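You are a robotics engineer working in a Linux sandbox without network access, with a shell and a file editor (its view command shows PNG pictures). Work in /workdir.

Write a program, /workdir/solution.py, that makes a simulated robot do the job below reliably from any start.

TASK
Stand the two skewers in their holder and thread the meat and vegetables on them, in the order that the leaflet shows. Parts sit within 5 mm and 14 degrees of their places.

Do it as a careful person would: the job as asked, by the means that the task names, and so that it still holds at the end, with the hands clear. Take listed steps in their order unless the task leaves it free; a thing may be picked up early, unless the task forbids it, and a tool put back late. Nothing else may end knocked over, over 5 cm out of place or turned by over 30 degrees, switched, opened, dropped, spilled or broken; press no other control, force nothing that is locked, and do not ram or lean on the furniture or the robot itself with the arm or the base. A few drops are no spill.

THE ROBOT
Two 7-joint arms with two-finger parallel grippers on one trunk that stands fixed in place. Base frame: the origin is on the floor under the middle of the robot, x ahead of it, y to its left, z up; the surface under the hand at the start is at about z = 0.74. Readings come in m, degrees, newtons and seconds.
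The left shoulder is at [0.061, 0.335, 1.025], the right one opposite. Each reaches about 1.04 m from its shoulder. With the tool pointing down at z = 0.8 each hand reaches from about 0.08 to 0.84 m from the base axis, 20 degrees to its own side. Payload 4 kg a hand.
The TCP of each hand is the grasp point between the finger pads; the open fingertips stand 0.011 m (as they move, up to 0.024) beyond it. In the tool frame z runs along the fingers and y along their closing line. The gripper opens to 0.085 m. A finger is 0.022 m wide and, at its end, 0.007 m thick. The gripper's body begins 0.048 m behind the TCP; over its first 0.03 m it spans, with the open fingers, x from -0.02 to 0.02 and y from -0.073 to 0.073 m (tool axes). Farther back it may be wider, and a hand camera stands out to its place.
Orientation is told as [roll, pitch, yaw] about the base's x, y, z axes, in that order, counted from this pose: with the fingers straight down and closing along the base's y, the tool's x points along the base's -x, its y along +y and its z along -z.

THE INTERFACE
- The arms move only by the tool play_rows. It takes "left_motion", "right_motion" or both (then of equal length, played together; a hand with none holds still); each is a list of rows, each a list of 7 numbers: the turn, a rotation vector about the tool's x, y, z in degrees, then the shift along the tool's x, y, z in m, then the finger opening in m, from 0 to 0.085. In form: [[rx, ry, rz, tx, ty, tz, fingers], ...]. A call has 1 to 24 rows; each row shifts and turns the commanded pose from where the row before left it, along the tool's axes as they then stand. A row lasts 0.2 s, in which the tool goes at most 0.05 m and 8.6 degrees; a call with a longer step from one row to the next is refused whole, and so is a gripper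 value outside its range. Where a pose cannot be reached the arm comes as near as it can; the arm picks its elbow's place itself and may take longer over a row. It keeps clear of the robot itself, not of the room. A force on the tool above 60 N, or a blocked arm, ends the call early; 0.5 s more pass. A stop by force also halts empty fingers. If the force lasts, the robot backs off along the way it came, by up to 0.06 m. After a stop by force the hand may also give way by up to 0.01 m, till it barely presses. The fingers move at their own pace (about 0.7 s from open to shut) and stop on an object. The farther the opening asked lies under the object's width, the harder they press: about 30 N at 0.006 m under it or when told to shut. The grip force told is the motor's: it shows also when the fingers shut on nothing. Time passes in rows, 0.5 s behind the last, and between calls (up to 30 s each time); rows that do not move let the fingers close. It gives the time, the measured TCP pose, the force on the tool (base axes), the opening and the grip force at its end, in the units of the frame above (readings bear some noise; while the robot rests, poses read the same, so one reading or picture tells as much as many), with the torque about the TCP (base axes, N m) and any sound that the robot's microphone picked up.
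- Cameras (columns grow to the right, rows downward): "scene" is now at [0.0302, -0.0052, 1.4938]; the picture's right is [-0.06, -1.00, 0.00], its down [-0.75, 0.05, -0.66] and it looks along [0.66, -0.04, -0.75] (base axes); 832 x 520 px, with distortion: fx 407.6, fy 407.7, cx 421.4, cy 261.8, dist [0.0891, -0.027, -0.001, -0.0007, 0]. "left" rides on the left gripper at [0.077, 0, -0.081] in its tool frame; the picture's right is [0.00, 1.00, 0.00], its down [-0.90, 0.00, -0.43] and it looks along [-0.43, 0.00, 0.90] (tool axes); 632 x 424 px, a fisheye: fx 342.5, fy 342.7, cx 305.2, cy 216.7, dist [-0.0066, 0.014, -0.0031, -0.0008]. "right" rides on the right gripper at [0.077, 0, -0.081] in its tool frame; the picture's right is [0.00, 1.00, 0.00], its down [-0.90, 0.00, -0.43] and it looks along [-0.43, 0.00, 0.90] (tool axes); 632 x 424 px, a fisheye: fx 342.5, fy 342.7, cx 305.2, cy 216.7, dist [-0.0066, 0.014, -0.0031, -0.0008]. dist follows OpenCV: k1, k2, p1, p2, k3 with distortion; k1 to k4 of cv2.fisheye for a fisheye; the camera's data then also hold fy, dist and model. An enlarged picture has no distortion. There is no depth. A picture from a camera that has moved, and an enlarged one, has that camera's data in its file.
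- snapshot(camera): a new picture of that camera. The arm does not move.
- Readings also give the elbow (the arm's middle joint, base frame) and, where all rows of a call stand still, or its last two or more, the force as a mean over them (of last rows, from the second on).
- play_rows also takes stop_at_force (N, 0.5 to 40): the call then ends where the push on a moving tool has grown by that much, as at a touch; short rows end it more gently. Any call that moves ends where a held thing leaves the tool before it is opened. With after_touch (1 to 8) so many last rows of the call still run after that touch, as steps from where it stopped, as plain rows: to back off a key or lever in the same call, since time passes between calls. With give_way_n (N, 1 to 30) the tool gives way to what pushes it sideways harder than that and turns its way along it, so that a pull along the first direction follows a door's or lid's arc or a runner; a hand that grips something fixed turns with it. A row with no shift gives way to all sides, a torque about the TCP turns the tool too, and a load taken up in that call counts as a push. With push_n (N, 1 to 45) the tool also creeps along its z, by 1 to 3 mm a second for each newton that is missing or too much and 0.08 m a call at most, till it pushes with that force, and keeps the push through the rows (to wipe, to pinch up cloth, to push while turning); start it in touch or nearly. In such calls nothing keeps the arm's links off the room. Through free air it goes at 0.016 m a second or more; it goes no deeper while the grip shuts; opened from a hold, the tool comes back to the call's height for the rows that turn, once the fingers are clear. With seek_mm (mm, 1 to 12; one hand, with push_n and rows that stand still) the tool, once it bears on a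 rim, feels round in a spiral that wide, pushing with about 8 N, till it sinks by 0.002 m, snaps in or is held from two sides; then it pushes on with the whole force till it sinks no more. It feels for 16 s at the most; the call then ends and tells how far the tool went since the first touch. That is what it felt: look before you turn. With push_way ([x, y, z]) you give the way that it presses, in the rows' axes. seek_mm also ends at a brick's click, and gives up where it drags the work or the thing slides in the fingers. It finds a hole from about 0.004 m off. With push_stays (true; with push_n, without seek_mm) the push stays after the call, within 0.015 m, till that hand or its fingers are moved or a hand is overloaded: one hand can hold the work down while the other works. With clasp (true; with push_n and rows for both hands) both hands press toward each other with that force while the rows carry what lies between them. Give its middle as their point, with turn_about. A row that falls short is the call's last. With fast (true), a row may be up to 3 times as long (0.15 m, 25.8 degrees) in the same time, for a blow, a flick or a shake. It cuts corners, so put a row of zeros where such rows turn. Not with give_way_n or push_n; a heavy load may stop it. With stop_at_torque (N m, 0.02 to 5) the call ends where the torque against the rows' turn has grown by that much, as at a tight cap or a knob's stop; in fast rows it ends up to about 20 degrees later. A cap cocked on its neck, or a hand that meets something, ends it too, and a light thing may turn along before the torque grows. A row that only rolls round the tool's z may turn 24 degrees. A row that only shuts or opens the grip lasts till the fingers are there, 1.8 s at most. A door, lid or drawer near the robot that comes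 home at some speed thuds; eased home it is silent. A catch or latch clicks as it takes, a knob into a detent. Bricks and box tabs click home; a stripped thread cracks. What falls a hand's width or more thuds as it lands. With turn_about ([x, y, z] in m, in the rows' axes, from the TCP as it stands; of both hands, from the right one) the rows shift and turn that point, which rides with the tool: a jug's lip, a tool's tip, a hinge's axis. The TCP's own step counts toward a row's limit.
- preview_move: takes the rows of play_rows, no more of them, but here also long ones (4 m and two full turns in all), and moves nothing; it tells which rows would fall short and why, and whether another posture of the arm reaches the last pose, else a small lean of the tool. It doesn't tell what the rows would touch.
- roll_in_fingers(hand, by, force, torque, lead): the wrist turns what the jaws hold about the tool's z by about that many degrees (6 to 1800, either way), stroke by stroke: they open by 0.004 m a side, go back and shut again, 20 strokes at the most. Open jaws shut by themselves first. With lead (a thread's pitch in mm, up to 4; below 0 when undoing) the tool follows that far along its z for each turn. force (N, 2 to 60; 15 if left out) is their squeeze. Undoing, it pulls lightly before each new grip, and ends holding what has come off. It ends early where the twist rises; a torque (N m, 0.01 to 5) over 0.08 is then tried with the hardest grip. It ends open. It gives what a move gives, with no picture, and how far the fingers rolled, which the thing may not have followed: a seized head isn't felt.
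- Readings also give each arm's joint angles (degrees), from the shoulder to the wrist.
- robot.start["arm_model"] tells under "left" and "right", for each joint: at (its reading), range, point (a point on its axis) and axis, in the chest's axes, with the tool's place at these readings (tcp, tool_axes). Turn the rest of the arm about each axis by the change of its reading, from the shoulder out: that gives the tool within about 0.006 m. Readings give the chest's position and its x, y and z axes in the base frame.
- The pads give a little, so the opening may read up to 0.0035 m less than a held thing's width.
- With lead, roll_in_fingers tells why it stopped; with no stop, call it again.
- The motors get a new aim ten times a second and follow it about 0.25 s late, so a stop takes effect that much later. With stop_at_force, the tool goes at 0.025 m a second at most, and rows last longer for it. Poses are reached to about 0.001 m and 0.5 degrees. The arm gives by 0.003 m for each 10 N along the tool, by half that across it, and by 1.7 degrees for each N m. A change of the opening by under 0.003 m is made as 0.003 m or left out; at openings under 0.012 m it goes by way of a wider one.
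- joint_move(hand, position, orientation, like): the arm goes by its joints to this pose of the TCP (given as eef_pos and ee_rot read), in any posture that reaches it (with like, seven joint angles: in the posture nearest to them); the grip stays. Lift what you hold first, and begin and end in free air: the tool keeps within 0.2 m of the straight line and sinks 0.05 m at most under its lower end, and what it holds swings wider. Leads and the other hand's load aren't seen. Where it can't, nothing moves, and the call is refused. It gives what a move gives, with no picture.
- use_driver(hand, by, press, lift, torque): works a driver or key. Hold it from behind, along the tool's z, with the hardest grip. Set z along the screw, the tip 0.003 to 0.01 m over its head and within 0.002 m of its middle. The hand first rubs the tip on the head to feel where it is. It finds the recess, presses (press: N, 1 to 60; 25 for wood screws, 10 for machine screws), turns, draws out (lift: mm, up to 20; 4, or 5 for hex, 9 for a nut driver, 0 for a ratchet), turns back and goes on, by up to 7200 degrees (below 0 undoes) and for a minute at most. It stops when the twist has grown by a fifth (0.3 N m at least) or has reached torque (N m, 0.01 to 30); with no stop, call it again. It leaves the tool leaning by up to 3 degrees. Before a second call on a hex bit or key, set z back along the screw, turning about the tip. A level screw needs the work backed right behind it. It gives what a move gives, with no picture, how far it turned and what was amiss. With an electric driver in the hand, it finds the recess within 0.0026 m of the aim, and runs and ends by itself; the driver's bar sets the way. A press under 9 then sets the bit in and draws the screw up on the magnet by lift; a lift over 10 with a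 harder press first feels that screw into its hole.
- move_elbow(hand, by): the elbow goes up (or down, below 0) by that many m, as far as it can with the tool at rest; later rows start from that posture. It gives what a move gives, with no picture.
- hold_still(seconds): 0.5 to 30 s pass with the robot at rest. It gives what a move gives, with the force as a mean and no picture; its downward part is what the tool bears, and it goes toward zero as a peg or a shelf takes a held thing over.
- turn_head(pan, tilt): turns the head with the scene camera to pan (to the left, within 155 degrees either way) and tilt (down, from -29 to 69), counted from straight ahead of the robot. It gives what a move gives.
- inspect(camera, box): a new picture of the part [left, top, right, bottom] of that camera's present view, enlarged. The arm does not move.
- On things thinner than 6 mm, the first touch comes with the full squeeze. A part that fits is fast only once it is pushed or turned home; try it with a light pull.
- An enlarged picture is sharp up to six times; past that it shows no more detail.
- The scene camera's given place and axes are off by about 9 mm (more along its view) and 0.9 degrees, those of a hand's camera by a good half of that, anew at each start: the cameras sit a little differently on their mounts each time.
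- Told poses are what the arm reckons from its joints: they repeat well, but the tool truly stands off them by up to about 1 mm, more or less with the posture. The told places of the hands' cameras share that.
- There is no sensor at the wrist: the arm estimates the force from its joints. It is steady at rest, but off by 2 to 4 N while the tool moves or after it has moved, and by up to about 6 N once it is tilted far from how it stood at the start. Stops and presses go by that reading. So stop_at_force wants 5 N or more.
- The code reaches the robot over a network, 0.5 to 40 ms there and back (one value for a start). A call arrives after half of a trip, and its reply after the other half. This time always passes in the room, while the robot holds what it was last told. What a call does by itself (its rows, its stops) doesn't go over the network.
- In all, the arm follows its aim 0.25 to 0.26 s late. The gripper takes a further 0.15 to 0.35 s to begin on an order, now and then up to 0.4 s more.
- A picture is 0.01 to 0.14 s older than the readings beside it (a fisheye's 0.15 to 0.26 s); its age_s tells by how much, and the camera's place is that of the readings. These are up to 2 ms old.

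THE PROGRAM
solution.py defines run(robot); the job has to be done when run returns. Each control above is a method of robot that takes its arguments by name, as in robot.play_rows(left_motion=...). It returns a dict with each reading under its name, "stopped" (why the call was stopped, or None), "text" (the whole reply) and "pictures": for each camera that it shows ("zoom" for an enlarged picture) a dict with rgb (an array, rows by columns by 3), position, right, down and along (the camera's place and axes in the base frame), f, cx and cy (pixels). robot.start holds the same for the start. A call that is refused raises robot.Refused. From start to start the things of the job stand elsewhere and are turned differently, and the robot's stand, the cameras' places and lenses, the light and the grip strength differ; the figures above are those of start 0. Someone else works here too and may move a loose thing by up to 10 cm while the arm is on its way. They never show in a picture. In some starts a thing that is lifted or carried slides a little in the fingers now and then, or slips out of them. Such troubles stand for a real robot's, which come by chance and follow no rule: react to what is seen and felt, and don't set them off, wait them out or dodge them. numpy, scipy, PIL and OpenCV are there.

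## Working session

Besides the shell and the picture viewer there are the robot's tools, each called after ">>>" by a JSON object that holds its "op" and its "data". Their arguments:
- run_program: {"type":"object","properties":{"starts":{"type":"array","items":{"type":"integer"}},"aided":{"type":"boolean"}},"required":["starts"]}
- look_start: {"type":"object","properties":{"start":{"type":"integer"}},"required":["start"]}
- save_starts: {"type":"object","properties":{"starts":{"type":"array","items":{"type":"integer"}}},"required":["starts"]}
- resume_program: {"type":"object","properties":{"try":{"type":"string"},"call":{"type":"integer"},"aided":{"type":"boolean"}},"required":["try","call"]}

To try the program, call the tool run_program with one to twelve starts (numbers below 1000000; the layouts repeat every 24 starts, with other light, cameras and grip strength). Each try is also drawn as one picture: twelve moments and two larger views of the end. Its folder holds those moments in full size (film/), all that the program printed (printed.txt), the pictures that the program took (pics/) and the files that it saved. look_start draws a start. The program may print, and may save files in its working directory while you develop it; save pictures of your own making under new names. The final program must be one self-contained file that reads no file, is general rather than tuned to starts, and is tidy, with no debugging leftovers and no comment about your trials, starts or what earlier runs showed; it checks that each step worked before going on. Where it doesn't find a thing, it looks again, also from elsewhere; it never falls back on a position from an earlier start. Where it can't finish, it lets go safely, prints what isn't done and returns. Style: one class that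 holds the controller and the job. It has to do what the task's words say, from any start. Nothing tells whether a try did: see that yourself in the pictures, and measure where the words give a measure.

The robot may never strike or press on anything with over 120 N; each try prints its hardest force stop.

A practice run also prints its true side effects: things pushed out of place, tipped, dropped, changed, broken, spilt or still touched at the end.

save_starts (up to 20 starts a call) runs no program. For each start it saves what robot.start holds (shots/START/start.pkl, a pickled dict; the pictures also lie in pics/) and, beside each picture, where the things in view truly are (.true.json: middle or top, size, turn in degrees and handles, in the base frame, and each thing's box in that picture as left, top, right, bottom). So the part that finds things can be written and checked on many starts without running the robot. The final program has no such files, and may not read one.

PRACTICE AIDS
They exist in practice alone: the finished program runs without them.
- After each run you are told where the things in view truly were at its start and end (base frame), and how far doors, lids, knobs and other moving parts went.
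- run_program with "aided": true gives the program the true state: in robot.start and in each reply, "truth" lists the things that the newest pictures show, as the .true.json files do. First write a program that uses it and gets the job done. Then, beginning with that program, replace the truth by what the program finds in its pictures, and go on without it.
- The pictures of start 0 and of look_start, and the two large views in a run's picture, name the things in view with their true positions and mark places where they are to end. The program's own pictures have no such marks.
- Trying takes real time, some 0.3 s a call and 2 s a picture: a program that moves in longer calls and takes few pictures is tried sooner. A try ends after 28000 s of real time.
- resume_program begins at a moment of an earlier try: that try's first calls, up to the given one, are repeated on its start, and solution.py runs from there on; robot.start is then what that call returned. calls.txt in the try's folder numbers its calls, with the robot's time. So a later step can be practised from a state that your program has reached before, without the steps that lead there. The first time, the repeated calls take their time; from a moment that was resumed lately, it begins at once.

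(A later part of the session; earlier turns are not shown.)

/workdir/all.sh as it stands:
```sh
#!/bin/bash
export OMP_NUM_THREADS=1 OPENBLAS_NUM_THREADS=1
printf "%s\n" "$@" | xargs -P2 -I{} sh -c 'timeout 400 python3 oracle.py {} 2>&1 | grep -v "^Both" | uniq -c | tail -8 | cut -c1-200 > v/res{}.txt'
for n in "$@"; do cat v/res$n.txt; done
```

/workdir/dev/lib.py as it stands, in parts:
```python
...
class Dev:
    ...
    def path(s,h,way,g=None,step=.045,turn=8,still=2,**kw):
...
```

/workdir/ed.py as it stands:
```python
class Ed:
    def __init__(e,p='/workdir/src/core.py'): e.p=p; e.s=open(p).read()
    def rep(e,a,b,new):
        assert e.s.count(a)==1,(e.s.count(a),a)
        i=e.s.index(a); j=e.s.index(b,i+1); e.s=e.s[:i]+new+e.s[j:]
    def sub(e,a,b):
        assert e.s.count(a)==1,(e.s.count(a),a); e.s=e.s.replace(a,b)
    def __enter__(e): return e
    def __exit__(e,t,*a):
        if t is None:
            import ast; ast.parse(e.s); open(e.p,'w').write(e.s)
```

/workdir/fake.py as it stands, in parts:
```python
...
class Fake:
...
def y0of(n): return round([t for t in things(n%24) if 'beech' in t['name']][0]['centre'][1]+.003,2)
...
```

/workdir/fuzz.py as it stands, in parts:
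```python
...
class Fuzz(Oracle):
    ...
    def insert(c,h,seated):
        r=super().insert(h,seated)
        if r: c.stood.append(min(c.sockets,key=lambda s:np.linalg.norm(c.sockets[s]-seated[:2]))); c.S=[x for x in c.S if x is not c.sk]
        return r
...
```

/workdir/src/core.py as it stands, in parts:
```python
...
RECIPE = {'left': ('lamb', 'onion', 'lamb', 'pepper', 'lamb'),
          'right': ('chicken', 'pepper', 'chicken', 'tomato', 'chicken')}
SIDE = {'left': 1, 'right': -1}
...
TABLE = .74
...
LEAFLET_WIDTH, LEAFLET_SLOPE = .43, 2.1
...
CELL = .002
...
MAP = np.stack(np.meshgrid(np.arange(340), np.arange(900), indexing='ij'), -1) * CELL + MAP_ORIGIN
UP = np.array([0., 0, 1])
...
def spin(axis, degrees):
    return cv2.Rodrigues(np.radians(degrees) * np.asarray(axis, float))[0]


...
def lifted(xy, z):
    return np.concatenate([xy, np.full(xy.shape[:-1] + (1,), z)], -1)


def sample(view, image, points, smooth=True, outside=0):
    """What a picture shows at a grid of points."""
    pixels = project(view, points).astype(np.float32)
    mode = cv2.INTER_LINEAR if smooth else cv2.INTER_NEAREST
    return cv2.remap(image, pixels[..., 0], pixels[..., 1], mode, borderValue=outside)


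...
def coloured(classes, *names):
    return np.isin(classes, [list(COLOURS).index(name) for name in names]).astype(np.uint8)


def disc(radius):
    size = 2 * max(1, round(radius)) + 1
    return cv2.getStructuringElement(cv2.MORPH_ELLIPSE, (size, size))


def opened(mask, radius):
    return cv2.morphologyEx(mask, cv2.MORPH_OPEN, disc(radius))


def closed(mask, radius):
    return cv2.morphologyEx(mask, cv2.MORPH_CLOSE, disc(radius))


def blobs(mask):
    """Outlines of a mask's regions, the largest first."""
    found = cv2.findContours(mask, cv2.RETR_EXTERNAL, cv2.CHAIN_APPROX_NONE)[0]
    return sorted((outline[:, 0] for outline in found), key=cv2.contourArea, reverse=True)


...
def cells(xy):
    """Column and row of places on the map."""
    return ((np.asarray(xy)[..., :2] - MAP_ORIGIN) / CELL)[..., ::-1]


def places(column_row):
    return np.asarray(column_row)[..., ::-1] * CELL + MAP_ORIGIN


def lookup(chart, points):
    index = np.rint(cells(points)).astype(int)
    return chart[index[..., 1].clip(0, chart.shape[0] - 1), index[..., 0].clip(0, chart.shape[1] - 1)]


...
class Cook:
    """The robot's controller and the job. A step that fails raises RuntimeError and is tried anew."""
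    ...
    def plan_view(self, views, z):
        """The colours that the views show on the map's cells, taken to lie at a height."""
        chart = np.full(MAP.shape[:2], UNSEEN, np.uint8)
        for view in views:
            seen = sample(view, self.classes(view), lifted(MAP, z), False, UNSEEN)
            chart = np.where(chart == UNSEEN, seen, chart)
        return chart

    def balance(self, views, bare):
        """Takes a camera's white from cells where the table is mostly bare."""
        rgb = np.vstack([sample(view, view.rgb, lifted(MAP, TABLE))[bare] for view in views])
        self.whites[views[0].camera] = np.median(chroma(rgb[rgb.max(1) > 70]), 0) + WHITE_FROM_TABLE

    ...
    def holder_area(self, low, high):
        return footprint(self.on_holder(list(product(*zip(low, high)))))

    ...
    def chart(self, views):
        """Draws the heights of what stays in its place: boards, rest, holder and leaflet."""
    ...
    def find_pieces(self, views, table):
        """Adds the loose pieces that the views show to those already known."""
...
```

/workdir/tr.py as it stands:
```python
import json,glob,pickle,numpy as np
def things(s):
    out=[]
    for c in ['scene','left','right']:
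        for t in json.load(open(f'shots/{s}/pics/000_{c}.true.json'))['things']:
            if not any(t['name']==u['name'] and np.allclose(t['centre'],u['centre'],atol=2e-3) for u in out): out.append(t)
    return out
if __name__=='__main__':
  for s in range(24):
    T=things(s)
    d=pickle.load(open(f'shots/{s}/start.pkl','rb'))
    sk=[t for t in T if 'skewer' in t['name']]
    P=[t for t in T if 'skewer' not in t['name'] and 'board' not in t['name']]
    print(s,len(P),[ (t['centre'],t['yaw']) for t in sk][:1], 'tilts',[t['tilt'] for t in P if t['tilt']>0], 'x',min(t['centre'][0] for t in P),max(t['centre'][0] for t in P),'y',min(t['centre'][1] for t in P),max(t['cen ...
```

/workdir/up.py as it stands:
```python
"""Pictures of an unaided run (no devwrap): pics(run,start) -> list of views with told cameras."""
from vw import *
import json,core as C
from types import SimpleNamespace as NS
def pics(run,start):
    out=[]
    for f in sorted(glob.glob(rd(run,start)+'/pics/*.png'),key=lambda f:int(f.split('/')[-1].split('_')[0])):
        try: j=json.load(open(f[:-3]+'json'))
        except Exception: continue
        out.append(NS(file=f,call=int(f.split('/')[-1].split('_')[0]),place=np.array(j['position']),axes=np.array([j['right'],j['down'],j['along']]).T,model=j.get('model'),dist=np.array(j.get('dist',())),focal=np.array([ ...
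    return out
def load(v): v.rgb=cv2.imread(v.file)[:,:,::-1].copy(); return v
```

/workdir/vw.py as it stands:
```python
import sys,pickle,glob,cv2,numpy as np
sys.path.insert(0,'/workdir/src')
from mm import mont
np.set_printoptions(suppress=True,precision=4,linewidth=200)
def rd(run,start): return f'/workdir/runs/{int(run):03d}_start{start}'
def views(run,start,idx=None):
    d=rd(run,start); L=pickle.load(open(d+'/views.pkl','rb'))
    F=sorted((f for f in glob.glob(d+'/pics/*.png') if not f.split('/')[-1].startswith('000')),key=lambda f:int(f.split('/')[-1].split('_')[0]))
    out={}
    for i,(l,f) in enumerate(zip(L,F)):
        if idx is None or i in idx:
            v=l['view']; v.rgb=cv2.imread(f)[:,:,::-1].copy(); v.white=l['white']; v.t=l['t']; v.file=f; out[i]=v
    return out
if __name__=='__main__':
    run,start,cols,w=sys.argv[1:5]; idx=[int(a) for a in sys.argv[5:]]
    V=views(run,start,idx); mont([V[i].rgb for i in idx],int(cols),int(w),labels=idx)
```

View /workdir/v/a.png

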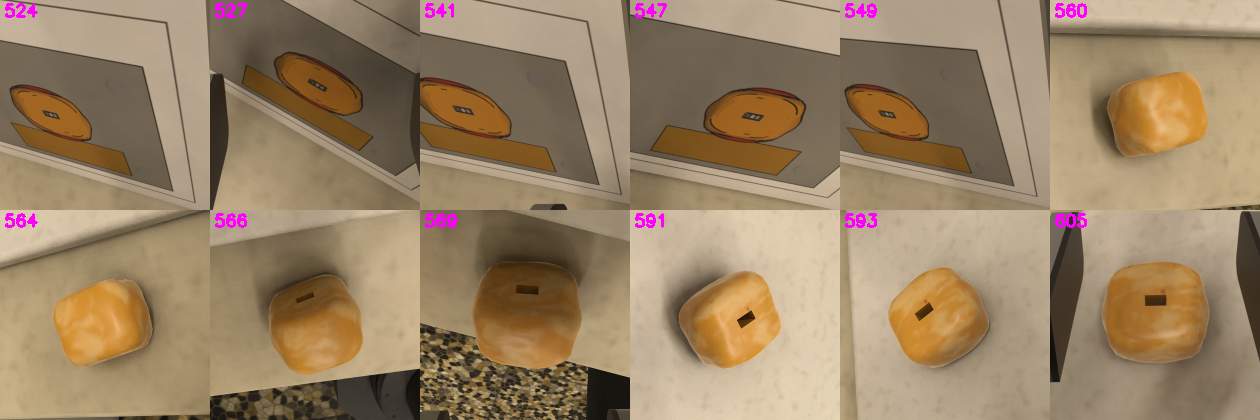

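```bash
cd /workdir && cat > t90.py <<'E'
from up import *
from fake import *
def cookfor(run,start):
    P=pics(run,start); f=Fake(start); c=C.Cook(f); y0=y0of(start); c.holder=np.array([.72,y0,0.])
    c.sockets={h:np.array([.72,y0+.06*s]) for h,s in C.SIDE.items()}
    S=[v for v in P if 'zoom' in v.file and v.place[2]>1.3]
    pairs=[(a,b) for a,b in zip(S,S[1:]) if b.call==a.call+1 and a.focal[0]<1300 and b.focal[0]<1300]
    for v in S: v.camera='scene'
    first=[load(v) for v in pairs[0]]
    c.balance(first,(C.MAP[...,0]>.5)&(np.abs(C.MAP[...,1]-y0)<.6))
    return c,pairs
if __name__=='__main__':
    c,pairs=cookfor(39,90); ims=[]
    for pr in pairs:
        S=[load(v) for v in pr]; tb=c.chart(S); c.find_pieces(S,tb)
        L=c.ground>.79
        print(pr[0].call,'leaflet',(C.MAP[L].min(0),C.MAP[L].max(0)) if L.any() else None,[(p.kind,p.centre[:2].round(3)) for p in c.pieces if p.centre[0]>.85])
        if 490<pr[0].call<525:
            flat=np.max([C.sample(v,v.rgb,C.lifted(C.MAP,C.TABLE)) for v in S],0)
            cl=C.coloured(c.plan_view(S,C.TABLE),'plain')*255
            ims.append(np.vstack([flat[::-1,::-1][:200,250:700],np.dstack([cl,L*np.uint8(150),tb*np.uint8(150)])[::-1,::-1][:200,250:700]]))
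    cv2.imwrite('v/a.png',np.hstack(ims[-2:])[:,:,::-1])
E
python3 t90.py
```

```text
15 leaflet (array([ 0.888, -0.218]), array([1.038, 0.226])) []
58 leaflet (array([ 0.892, -0.226]), array([1.038, 0.222])) []
83 leaflet (array([ 0.848, -0.258]), array([1.038, 0.222])) [('lamb', array([ 0.903, -0.059])), ('chicken', array([ 0.91 , -0.156])), ('chicken', array([ 0.937, -0.161]))]
101 leaflet (array([ 0.892, -0.218]), array([1.038, 0.222])) []
146 leaflet (array([ 0.892, -0.226]), array([1.038, 0.222])) []
186 leaflet (array([ 0.894, -0.228]), array([1.038, 0.222])) []
233 leaflet (array([ 0.848, -0.254]), array([1.038, 0.228])) [('lamb', array([ 0.905, -0.056])), ('chicken', array([ 0.908, -0.159])), ('chicken', array([ 0.94 , -0.159]))]
262 leaflet (array([ 0.898, -0.216]), array([1.038, 0.222])) []
301 leaflet (array([ 0.848, -0.254]), array([1.038, 0.238])) [('lamb', array([ 0.904, -0.058])), ('chicken', array([ 0.908, -0.159]))]
326 leaflet (array([ 0.85, -0.25]), array([1.038, 0.248])) [('lamb', array([ 0.903, -0.058])), ('chicken', array([ 0.908, -0.159]))]
419 leaflet (array([ 0.854, -0.244]), array([1.038, 0.246])) [('lamb', array([ 0.901, -0.058])), ('chicken', array([ 0.908, -0.159]))]
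456 leaflet (array([ 0.858, -0.244]), array([1.038, 0.244])) [('lamb', array([ 0.901, -0.058])), ('chicken', array([ 0.908, -0.159]))]
482 leaflet (array([ 0.892, -0.226]), array([1.038, 0.222])) []
517 leaflet (array([ 0.85 , -0.254]), array([1.038, 0.252])) [('lamb', array([ 0.854, -0.005])), ('lamb', array([ 0.906, -0.055])), ('lamb', array([ 0.883, -0.005])), ('chicken', array([ 0.908, -0.159])), ('chicken', array([ 0.94 , -0.159]))]
535 leaflet (array([ 0.854, -0.248]), array([1.038, 0.254])) [('lamb', array([ 0.856, -0.004])), ('lamb', array([ 0.92, -0.06])), ('lamb', array([ 0.884, -0.005])), ('chicken', array([ 0.927, -0.152]))]
543 leaflet (array([ 0.896, -0.226]), array([1.038, 0.228])) [('lamb', array([ 0.855, -0.005])), ('lamb', array([ 0.883, -0.005]))]
551 leaflet (array([ 0.852, -0.246]), array([1.038, 0.258])) [('lamb', array([ 0.855, -0.005])), ('lamb', array([ 0.921, -0.058])), ('lamb', array([ 0.883, -0.005])), ('chicken', array([ 0.927, -0.152])), ('chicken', array([ 0.959, -0.161]))]
587 leaflet (array([ 0.856, -0.248]), array([1.038, 0.256])) [('lamb', array([ 0.854, -0.005])), ('lamb', array([ 0.921, -0.057])), ('lamb', array([ 0.883, -0.005])), ('chicken', array([ 0.929, -0.16 ])), ('chicken', array([ 0.959, -0.16 ]))]
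619 leaflet (array([ 0.896, -0.22 ]), array([1.038, 0.228])) [('lamb', array([ 0.855, -0.005])), ('lamb', array([ 0.883, -0.005]))]
658 leaflet (array([ 0.852, -0.248]), array([1.038, 0.254])) [('lamb', array([ 0.854, -0.005])), ('lamb', array([ 0.92 , -0.059])), ('lamb', array([ 0.883, -0.005])), ('chicken', array([ 0.876, -0.147])), ('chicken', array([ 0.929, -0.161]))]
682 leaflet (array([ 0.858, -0.248]), array([1.038, 0.25 ])) [('lamb', array([ 0.854, -0.005])), ('lamb', array([ 0.883, -0.005])), ('lamb', array([ 0.918, -0.06 ])), ('chicken', array([ 0.876, -0.147])), ('chicken', array([ 0.929, -0.16 ]))]
716 leaflet (array([ 0.852, -0.246]), array([1.038, 0.258])) [('lamb', array([ 0.851, -0.005])), ('lamb', array([ 0.921, -0.058])), ('chicken', array([ 0.876, -0.147])), ('chicken', array([ 0.927, -0.152])), ('chicken', array([ 0.959, -0.161])), ('pepper', array([ 0.899, -0.004]))]
748 leaflet (array([ 0.898, -0.22 ]), array([1.038, 0.226])) [('lamb', array([ 0.851, -0.005])), ('chicken', array([ 0.854, -0.143])), ('pepper', array([ 0.894, -0.004])), ('tomato', array([ 0.892, -0.15 ]))]
769 leaflet (array([ 0.896, -0.22 ]), array([1.038, 0.228])) [('lamb', array([ 0.851, -0.005])), ('chicken', array([ 0.854, -0.143])), ('pepper', array([ 0.894, -0.004])), ('tomato', array([ 0.894, -0.15 ]))]
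801 leaflet (array([ 0.902, -0.228]), array([1.038, 0.226])) [('lamb', array([ 0.851, -0.005])), ('chicken', array([ 0.854, -0.143])), ('pepper', array([ 0.889, -0.004])), ('tomato', array([ 0.891, -0.15 ]))]
```

View /workdir/v/a.png

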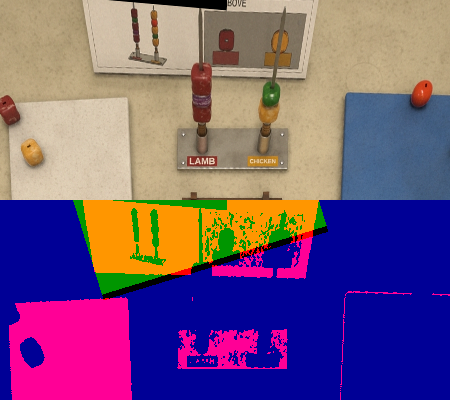

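```bash
cd /workdir && cat > lf0.py <<'E'
from t90 import *
import re
R=sorted(glob.glob('runs/03[789]_start*')); k=int(sys.argv[1]); out=[]
for d in R[k::2]:
    run,start=map(int,re.findall(r'\d+',d))
    try: c,pairs=cookfor(run,start)
    except Exception as e: print(d,e); continue
    for pr in pairs[1::3]:
        S=[load(v) for v in pr]; c.chart(S); g=c.ground.copy(); g[g>.785]=C.TABLE
        g[(g>C.TABLE+.0245)&(g<C.RIM-.0005)]=C.TABLE
        behind=c.holder_area((.08,-.55),(.4,.55))&(cv2.dilate(g,C.disc(9))==np.float32(C.TABLE))
        out.append((run,start,pr[0].call,c.holder[1],np.packbits(C.coloured(c.plan_view(S,C.TABLE),'plain')&behind)))
        for v in S: v.rgb=None; v.classes=None
pickle.dump(out,open(f'v/lf{k}.pkl','wb')); print(len(out))
E
export OMP_NUM_THREADS=1; (timeout 570 python3 lf0.py 0 & timeout 570 python3 lf0.py 1; wait); python3 - <<'E'
import sys; sys.path.insert(0,'/workdir')
from fake import *
for n in range(24):
    print(n,[(t['centre'],t['yaw'],t.get('size')) for t in things(n) if 'leaflet' in t['name']],end='; ')
E
```

```text
128
144
0 []; 1 []; 2 []; 3 []; 4 []; 5 []; 6 []; 7 []; 8 []; 9 []; 10 []; 11 []; 12 []; 13 []; 14 []; 15 []; 16 []; 17 []; 18 []; 19 []; 20 []; 21 []; 22 []; 23 []; 
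```

```bash
cd /workdir && cat > lf1.py <<'E'
from fake import *
from core import *
import collections
D=pickle.load(open('v/lf0.pkl','rb'))+pickle.load(open('v/lf1.pkl','rb'))
def rest(points,frame):
    points=points@frame; foot=np.percentile(points[:,0],2)-.004
    edge=points[points[:,0]<foot+.06,1]
    return foot,min(edge.min(),edge.max()-LEAFLET_WIDTH),edge.max()
def old(m):
    for outline in blobs(opened(closed(opened(m,3),14),7))[:1]:
        points=places(outline); yaws=range(-20,21)
        yaw=max(yaws,key=lambda y:np.percentile((points-points.mean(0))@spin(UP,y)[:2,0],2))
        return (yaw,*rest(points,spin(UP,yaw)[:2,:2]))
def new(m):
    for outline in blobs(opened(closed(opened(m,3),14),7))[:1]:
        points=places(outline); paper=MAP[m>0]
        def sharp(y):
            counts=np.bincount(((paper@spin(UP,y)[:2,0])/.0005).astype(int))
            return np.convolve(counts,np.repeat([1,-1],16)).max()
        yaw=max(range(-20,21),key=sharp)
        return (yaw,*rest(points,spin(UP,yaw)[:2,:2]))
if __name__=='__main__':
  res=collections.defaultdict(list)
  for run,start,call,y0,bits in D:
    m=np.unpackbits(bits)[:340*900].reshape(340,900); res[start%24].append((old(m),new(m),start,call))
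  for n in sorted(res):
    o=np.array([r[0] or [np.nan]*4 for r in res[n]]); w=np.array([r[1] or [np.nan]*4 for r in res[n]])
    f=lambda a:'yaw %3.0f..%3.0f foot %.3f..%.3f R %.3f..%.3f L %.3f..%.3f'%tuple(np.c_[a.min(0),a.max(0)].ravel())
    print('%2d n%2d old yaw %3.0f..%3.0f | new'%(n,len(o),o[:,0].min(),o[:,0].max()),f(w))
E
python3 lf1.py
```

```text
 0 n 8 old yaw  -5.. -4 | new yaw  -5.. -5 foot 0.882..0.883 R -0.151..-0.146 L 0.291..0.291
 1 n 7 old yaw   1..  1 | new yaw   1..  1 foot 0.885..0.885 R -0.295..-0.295 L 0.148..0.148
 2 n 8 old yaw -11..-11 | new yaw -11..-11 foot 0.865..0.866 R -0.302..-0.301 L 0.151..0.151
 3 n 9 old yaw   0..  1 | new yaw   0..  1 foot 0.904..0.904 R -0.283..-0.266 L 0.169..0.186
 4 n17 old yaw   5..  6 | new yaw   5..  5 foot 0.885..0.901 R -0.454..-0.427 L -0.004..0.026
 5 n 7 old yaw  -6.. -6 | new yaw  -6.. -6 foot 0.863..0.864 R -0.110..-0.110 L 0.330..0.330
 6 n 6 old yaw  -1..  1 | new yaw  -1..  1 foot 0.837..0.842 R -0.210..-0.184 L 0.230..0.262
 7 n 8 old yaw  -6.. -5 | new yaw  -6.. -6 foot 0.904..0.905 R -0.404..-0.402 L 0.037..0.037
 8 n 7 old yaw  -3.. -2 | new yaw  -3.. -3 foot 0.890..0.890 R -0.299..-0.299 L 0.156..0.156
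 9 n 7 old yaw  -5.. -5 | new yaw  -5.. -5 foot 0.901..0.901 R -0.274..-0.273 L 0.172..0.172
10 n 8 old yaw   3..  3 | new yaw   3..  3 foot 0.847..0.848 R -0.549..-0.514 L -0.119..-0.069
11 n 7 old yaw  11.. 11 | new yaw  11.. 11 foot 0.855..0.855 R -0.502..-0.501 L -0.058..-0.058
12 n 7 old yaw  -3.. -2 | new yaw  -3.. -3 foot 0.897..0.897 R -0.313..-0.311 L 0.134..0.134
13 n 7 old yaw -13.. -5 | new yaw -14..-13 foot 0.865..0.869 R -0.008..0.007 L 0.432..0.449
14 n16 old yaw  -7.. 14 | new yaw  -7.. -3 foot 0.871..0.905 R -0.244..-0.162 L 0.202..0.288
15 n14 old yaw  -4.. -3 | new yaw  -4.. -3 foot 0.877..0.915 R -0.307..-0.260 L 0.149..0.182
16 n13 old yaw  -5.. -4 | new yaw  -5.. -4 foot 0.911..0.942 R -0.286..-0.273 L 0.170..0.176
17 n30 old yaw   7..  8 | new yaw   7..  7 foot 0.892..0.906 R -0.538..-0.537 L -0.095..-0.091
18 n15 old yaw  -1.. 20 | new yaw  -2.. 19 foot 0.875..0.920 R -0.557..-0.166 L -0.097..0.276
19 n16 old yaw   5.. 17 | new yaw   5..  8 foot 0.857..0.886 R -0.448..-0.380 L -0.005..0.062
20 n13 old yaw  -3.. -1 | new yaw  -3.. -2 foot 0.888..0.901 R -0.261..-0.231 L 0.180..0.208
21 n 9 old yaw   1..  2 | new yaw   1..  2 foot 0.853..0.870 R -0.465..-0.458 L -0.019..-0.011
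22 n17 old yaw   0..  6 | new yaw   0..  2 foot 0.882..0.888 R -0.411..-0.368 L 0.037..0.076
23 n16 old yaw   5..  6 | new yaw   5..  6 foot 0.894..0.904 R -0.535..-0.504 L -0.077..-0.051
```

```bash
cd /workdir && cat > lf2.py <<'E'
from lf1 import *
import lf1
res=collections.defaultdict(list)
for run,start,call,y0,bits in D:
    m=np.unpackbits(bits)[:340*900].reshape(340,900); res[run,start].append((np.array(new(m)),m,call,y0))
ims=[]
for k,L in res.items():
    a=np.array([r[0] for r in L]); med=np.median(a,0); dev=np.abs(a-med)/(1.5,.008,.025,.025)
    if dev.max()>1 or k[1]%24 in(18,):
        i=dev.max(1).argmax(); print(k,med.round(3),a[i].round(3),L[i][2])
        c=int((L[i][3]+.9)/.002); im=(L[i][1][::-1,::-1][:130,900-c-200:900-c+200]*255).copy(); cv2.putText(im,str(k),(2,125),0,.5,128); ims.append(im)
ims+=[ims[0]*0]*(-len(ims)%3)
cv2.imwrite('v/a.png',np.vstack([np.hstack(ims[i:i+3]) for i in range(0,len(ims),3)]))
E
python3 lf2.py
```

```text
(37, 67) [ 8.     0.861 -0.448 -0.005] [ 5.     0.86  -0.396  0.044] 56
(39, 90) [ 0.5    0.901 -0.219  0.212] [19.     0.879 -0.557 -0.097] 658
(37, 66) [-1.     0.876 -0.166  0.276] [10.     0.876 -0.356  0.094] 586
(38, 82) [ 3.     0.847 -0.514 -0.069] [ 3.     0.848 -0.549 -0.119] 801
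(39, 86) [-3.     0.901 -0.244  0.203] [-5.     0.871 -0.196  0.234] 79
```

View /workdir/v/a.png

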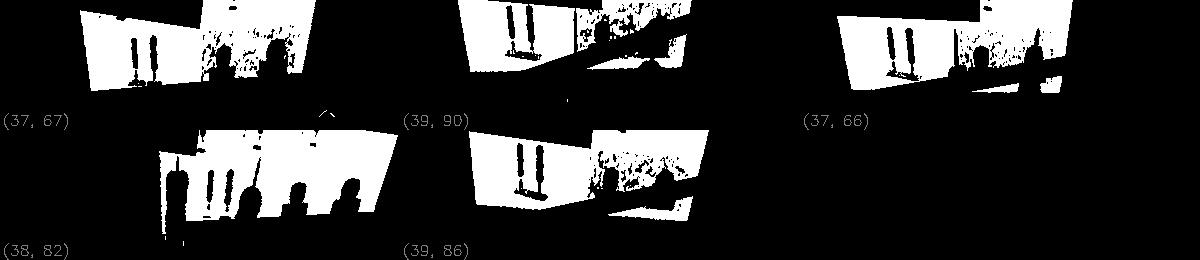

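```bash
cd /workdir && sed -i 's/g\[g>.785\]=C.TABLE/g[g>C.BARS+.001]=C.TABLE/; /g\[(g>C.TABLE+.0245)/d' lf0.py && export OMP_NUM_THREADS=1 && (timeout 500 python3 lf0.py 0 & timeout 500 python3 lf0.py 1; wait); python3 - <<'E'
s=open('/workdir/lf1.py').read()
a=s.index('def new(m)'); b=s.index("if __name__")
s=s[:a]+'''def new(m):
    paper=MAP[opened(m,2)>0]
    def step(y):
        counts=np.convolve(np.bincount(((paper@spin(UP,y)[:2,0])/.0005).astype(int)),np.repeat([1,-1],16))
        return counts.max(),y,(counts.argmax()-15)*.0005
    _,yaw,foot=max(map(step,range(-20,21)))
    points=paper@spin(UP,yaw)[:2,:2]; foot-=.004
    edge=points[np.abs(points[:,0]-foot-.03)<.03,1]
    return yaw,foot,min(edge.min(),edge.max()-LEAFLET_WIDTH),edge.max()
'''+s[b:]
s=s.replace('res[start%24].append','res[start%24,start].append').replace("print('%2d n%2d old","print('%s n%2d old").replace("f(w))","f(w),'dfoot %.3f W %.3f'%(np.median(w[:,1]-o[:,1]),np.median(w[:,3]-w[:,2])))")
open('/workdir/lf1.py','w').write(s)
E
python3 lf1.py | sed 's/ \+/ /g; s/0\./\./g'
```

```text
128
144
(0, 96) n 8 old yaw -5.. -5 | new yaw -5.. -5 foot .859...859 R -.149..-.149 L .285...285 dfoot .000 W .434
(1, 73) n 7 old yaw 1.. 1 | new yaw 1.. 1 foot .862...862 R -.29..-.290 L .144...144 dfoot .001 W .434
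(2, 74) n 8 old yaw -11..-11 | new yaw -12..-12 foot .842...843 R -.281..-.279 L .164...165 dfoot .001 W .445
(3, 75) n 9 old yaw .. 1 | new yaw .. 1 foot .881...881 R -.278..-.260 L .166...182 dfoot .001 W .442
(4, 76) n 9 old yaw 5.. 5 | new yaw 5.. 5 foot .863...863 R -.446..-.446 L -.004..-.003 dfoot .001 W .442
(4, 100) n 8 old yaw 5.. 5 | new yaw 5.. 5 foot .878...878 R -.421..-.421 L .025...025 dfoot .000 W .447
(5, 77) n 7 old yaw -6.. -6 | new yaw -7.. -6 foot .839...841 R -.108..-.092 L .326...342 dfoot .001 W .433
(6, 78) n 6 old yaw -1.. 1 | new yaw .. 0 foot .819...819 R -.206..-.188 L .242...242 dfoot .000 W .439
(7, 79) n 8 old yaw -6.. -6 | new yaw -6.. -6 foot .882...882 R -.396..-.396 L .035...036 dfoot .001 W .432
(8, 80) n 7 old yaw -3.. -3 | new yaw -3.. -3 foot .866...867 R -.294..-.294 L .151...151 dfoot .000 W .445
(9, 81) n 7 old yaw -5.. -5 | new yaw -5.. -5 foot .877...878 R -.268..-.268 L .17...170 dfoot .000 W .438
(10, 82) n 8 old yaw 3.. 3 | new yaw 3.. 3 foot .824...824 R -.505..-.505 L -.07..-.069 dfoot .000 W .436
(11, 83) n 7 old yaw 11.. 11 | new yaw 11.. 11 foot .832...833 R -.493..-.493 L -.057..-.057 dfoot .001 W .436
(12, 84) n 7 old yaw -3.. -3 | new yaw -3.. -3 foot .874...874 R -.308..-.306 L .131...131 dfoot .001 W .437
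(13, 85) n 7 old yaw -14..-13 | new yaw -14..-14 foot .842...843 R .007...011 L .441...441 dfoot .001 W .434
(14, 62) n 8 old yaw -7.. -7 | new yaw -7.. -7 foot .881...882 R -.159..-.159 L .283...283 dfoot .001 W .442
(14, 86) n 8 old yaw -3.. 14 | new yaw -5.. -3 foot .871...878 R -.241..-.206 L .199...234 dfoot .001 W .440
(15, 63) n 7 old yaw -3.. -3 | new yaw -3.. -3 foot .891...891 R -.303..-.303 L .148...148 dfoot .000 W .451
(15, 87) n 7 old yaw -4.. -4 | new yaw -4.. -4 foot .854...854 R -.255..-.255 L .178...178 dfoot .001 W .434
(16, 64) n 6 old yaw -5.. -5 | new yaw -5.. -5 foot .918...918 R -.282..-.282 L .166...166 dfoot .000 W .448
(16, 88) n 7 old yaw -4.. -4 | new yaw -4.. -4 foot .888...889 R -.269..-.269 L .174...175 dfoot .001 W .443
(17, 89) n22 old yaw 7.. 7 | new yaw 7.. 7 foot .883...883 R -.529..-.529 L -.094..-.093 dfoot .001 W .435
(17, 113) n 8 old yaw 7.. 7 | new yaw 7.. 7 foot .869...870 R -.529..-.529 L -.09..-.090 dfoot .001 W .439
(18, 66) n 7 old yaw -1.. 10 | new yaw -1.. -1 foot .851...852 R -.162..-.162 L .272...272 dfoot -.000 W .434
(18, 90) n 8 old yaw -1.. 20 | new yaw -2.. 1 foot .884...896 R -.239..-.187 L .201...251 dfoot .009 W .438
(19, 67) n 9 old yaw 5.. 8 | new yaw 5.. 8 foot .837...838 R -.439..-.390 L -.005...043 dfoot .000 W .434
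(19, 91) n 7 old yaw 5.. 5 | new yaw 5.. 5 foot .862...862 R -.374..-.374 L .061...061 dfoot .000 W .435
(20, 68) n 6 old yaw -2.. -2 | new yaw -2.. -2 foot .877...878 R -.256..-.256 L .177...177 dfoot .000 W .432
(20, 92) n 7 old yaw -3.. -2 | new yaw -3.. -2 foot .865...866 R -.244..-.228 L .186...205 dfoot .001 W .433
(21, 69) n 8 old yaw 1.. 1 | new yaw 1.. 1 foot .829...829 R -.45..-.450 L -.011..-.011 dfoot -.000 W .438
(21, 93) n 1 old yaw 2.. 2 | new yaw 2.. 2 foot .847...847 R -.458..-.458 L -.019..-.019 dfoot .001 W .438
(22, 70) n 8 old yaw 1.. 2 | new yaw 1.. 2 foot .862...864 R -.404..-.388 L .036...052 dfoot .003 W .440
(22, 94) n 9 old yaw .. 0 | new yaw .. 0 foot .859...859 R -.362..-.362 L .074...074 dfoot .001 W .436
(23, 71) n 7 old yaw 6.. 6 | new yaw 6.. 6 foot .872...872 R -.526..-.526 L -.076..-.076 dfoot .001 W .450
(23, 95) n 9 old yaw 5.. 5 | new yaw 5.. 5 foot .88...881 R -.498..-.496 L -.051..-.051 dfoot .001 W .446
```

```bash
cd /workdir && python3 - <<'E'
from ed import Ed
with Ed() as e:
    e.rep("        for outline in blobs(opened(closed(opened(coloured(low, 'plain') & behind, 3), 14), 7))[:1]:", "    def find_pieces(", '''        paper = MAP[opened(coloured(low, 'plain') & behind, 2) > 0]
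        if len(paper) * CELL ** 2 > .005:
            table &= ~self.chart_leaflet(paper)
        self.pieces, self.skewers = [], []
        return table

    def chart_leaflet(self, paper):
        """Draws the leaning leaflet behind the sharpest straight front edge of some places; gives its cells."""
        def front(yaw):
            depths = paper @ spin(UP, yaw)[:2, 0]
            steps = np.convolve(np.bincount((depths / .0005).astype(int)), np.repeat([1, -1], 16))
            return steps.max(), spin(UP, yaw)[:2, :2], (steps.argmax() - 15) * .0005 - .004

        _, frame, foot = max(map(front, range(-20, 21)), key=lambda found: found[0])
        points, (depth, aside) = paper @ frame, np.moveaxis(MAP @ frame, -1, 0)
        edge = points[(points[:, 0] > foot) & (points[:, 0] < foot + .06), 1]
        right, left = min(edge.min(), edge.max() - LEAFLET_WIDTH), edge.max()
        leaflet = (depth > foot) & (aside > right - .01) & (aside < left + .01)
        self.ground[leaflet] = TABLE + np.minimum(.025 + LEAFLET_SLOPE * (depth[leaflet] - foot), .275)
        return leaflet

''')
E
sed -n '/behind = self.holder_area((.08/,/def find_pieces/p' src/core.py | head -12; awk 'length>120' src/core.py | wc -l
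cat > lf3.py <<'E'
# every third logged survey: things seen as pieces near or on the leaflet, with the stacks masked as in the run
from t90 import *
import re
R=sorted(glob.glob('runs/03[789]_start*')); k=int(sys.argv[1]); tot=0
for d in R[k::2]:
    run,start=map(int,re.findall(r'\d+',d)); c,pairs=cookfor(run,start); bad=[]
    c.standing={'left','right'}; c.threaded={h:list(C.RECIPE[h]) for h in C.SIDE}
    for pr in pairs[2::1 if start in(90,86,66) else 4]:
        S=[load(v) for v in pr]; tb=c.chart(S); c.find_pieces(S,tb); tot+=1
        L=cv2.dilate((c.ground>.79).astype(np.uint8),C.disc(8))
        if not L.any(): bad.append((pr[0].call,'no leaflet'))
        bad+=[(pr[0].call,p.kind,*(p.centre[:2]-(0,c.holder[1])).round(3)) for p in c.pieces if p.centre[0]>.87 or C.lookup(L,p.centre)]
        for v in S: v.rgb=None; v.classes=None
    if bad: print(run,start,len(bad),[tuple(map(str,b)) for b in bad[:3]])
print(tot,'surveys')
E
export OMP_NUM_THREADS=1; (timeout 560 python3 lf3.py 0 > v/o0.txt 2>&1 & timeout 560 python3 lf3.py 1 > v/o1.txt 2>&1; wait); cat v/o0.txt v/o1.txt | tr -d "'" | cut -c1-200
```

```text
        behind = self.holder_area((.08, -.55), (.4, .55)) & (cv2.dilate(self.ground, disc(9)) == TABLE)
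        paper = MAP[opened(coloured(low, 'plain') & behind, 2) > 0]
        if len(paper) * CELL ** 2 > .005:
            table &= ~self.chart_leaflet(paper)
        self.pieces, self.skewers = [], []
        return table

    def chart_leaflet(self, paper):
        """Draws the leaning leaflet behind the sharpest straight front edge of some places; gives its cells."""
        def front(yaw):
            depths = paper @ spin(UP, yaw)[:2, 0]
            steps = np.convolve(np.bincount((depths / .0005).astype(int)), np.repeat([1, -1], 16))
0
37 64 4 [(136, lamb, 0.876, 0.342), (292, lamb, 0.874, 0.341), (438, lamb, 0.874, 0.341)]
39 85 1 [(708, chicken, 0.898, 0.345)]
122 surveys
37 63 1 [(498, lamb, 0.87, 0.03)]
123 surveys
```

```bash
cd /workdir && timeout 500 ./all.sh 21 18 && cp src/core.py solution.py && cp src/core.py src/core_042.py && python3 -m pyflakes solution.py 2>&1 | head -3
```

```text
      1 21 y0 -0.1 t 841 real 46 moves 10 jm 5 hits [] wall 0.584 strays 1
      1 18 y0 -0.05 t 770 real 28 moves 7 jm 6 hits [] wall 0.568 strays 1
python3.13: No module named pyflakes
```

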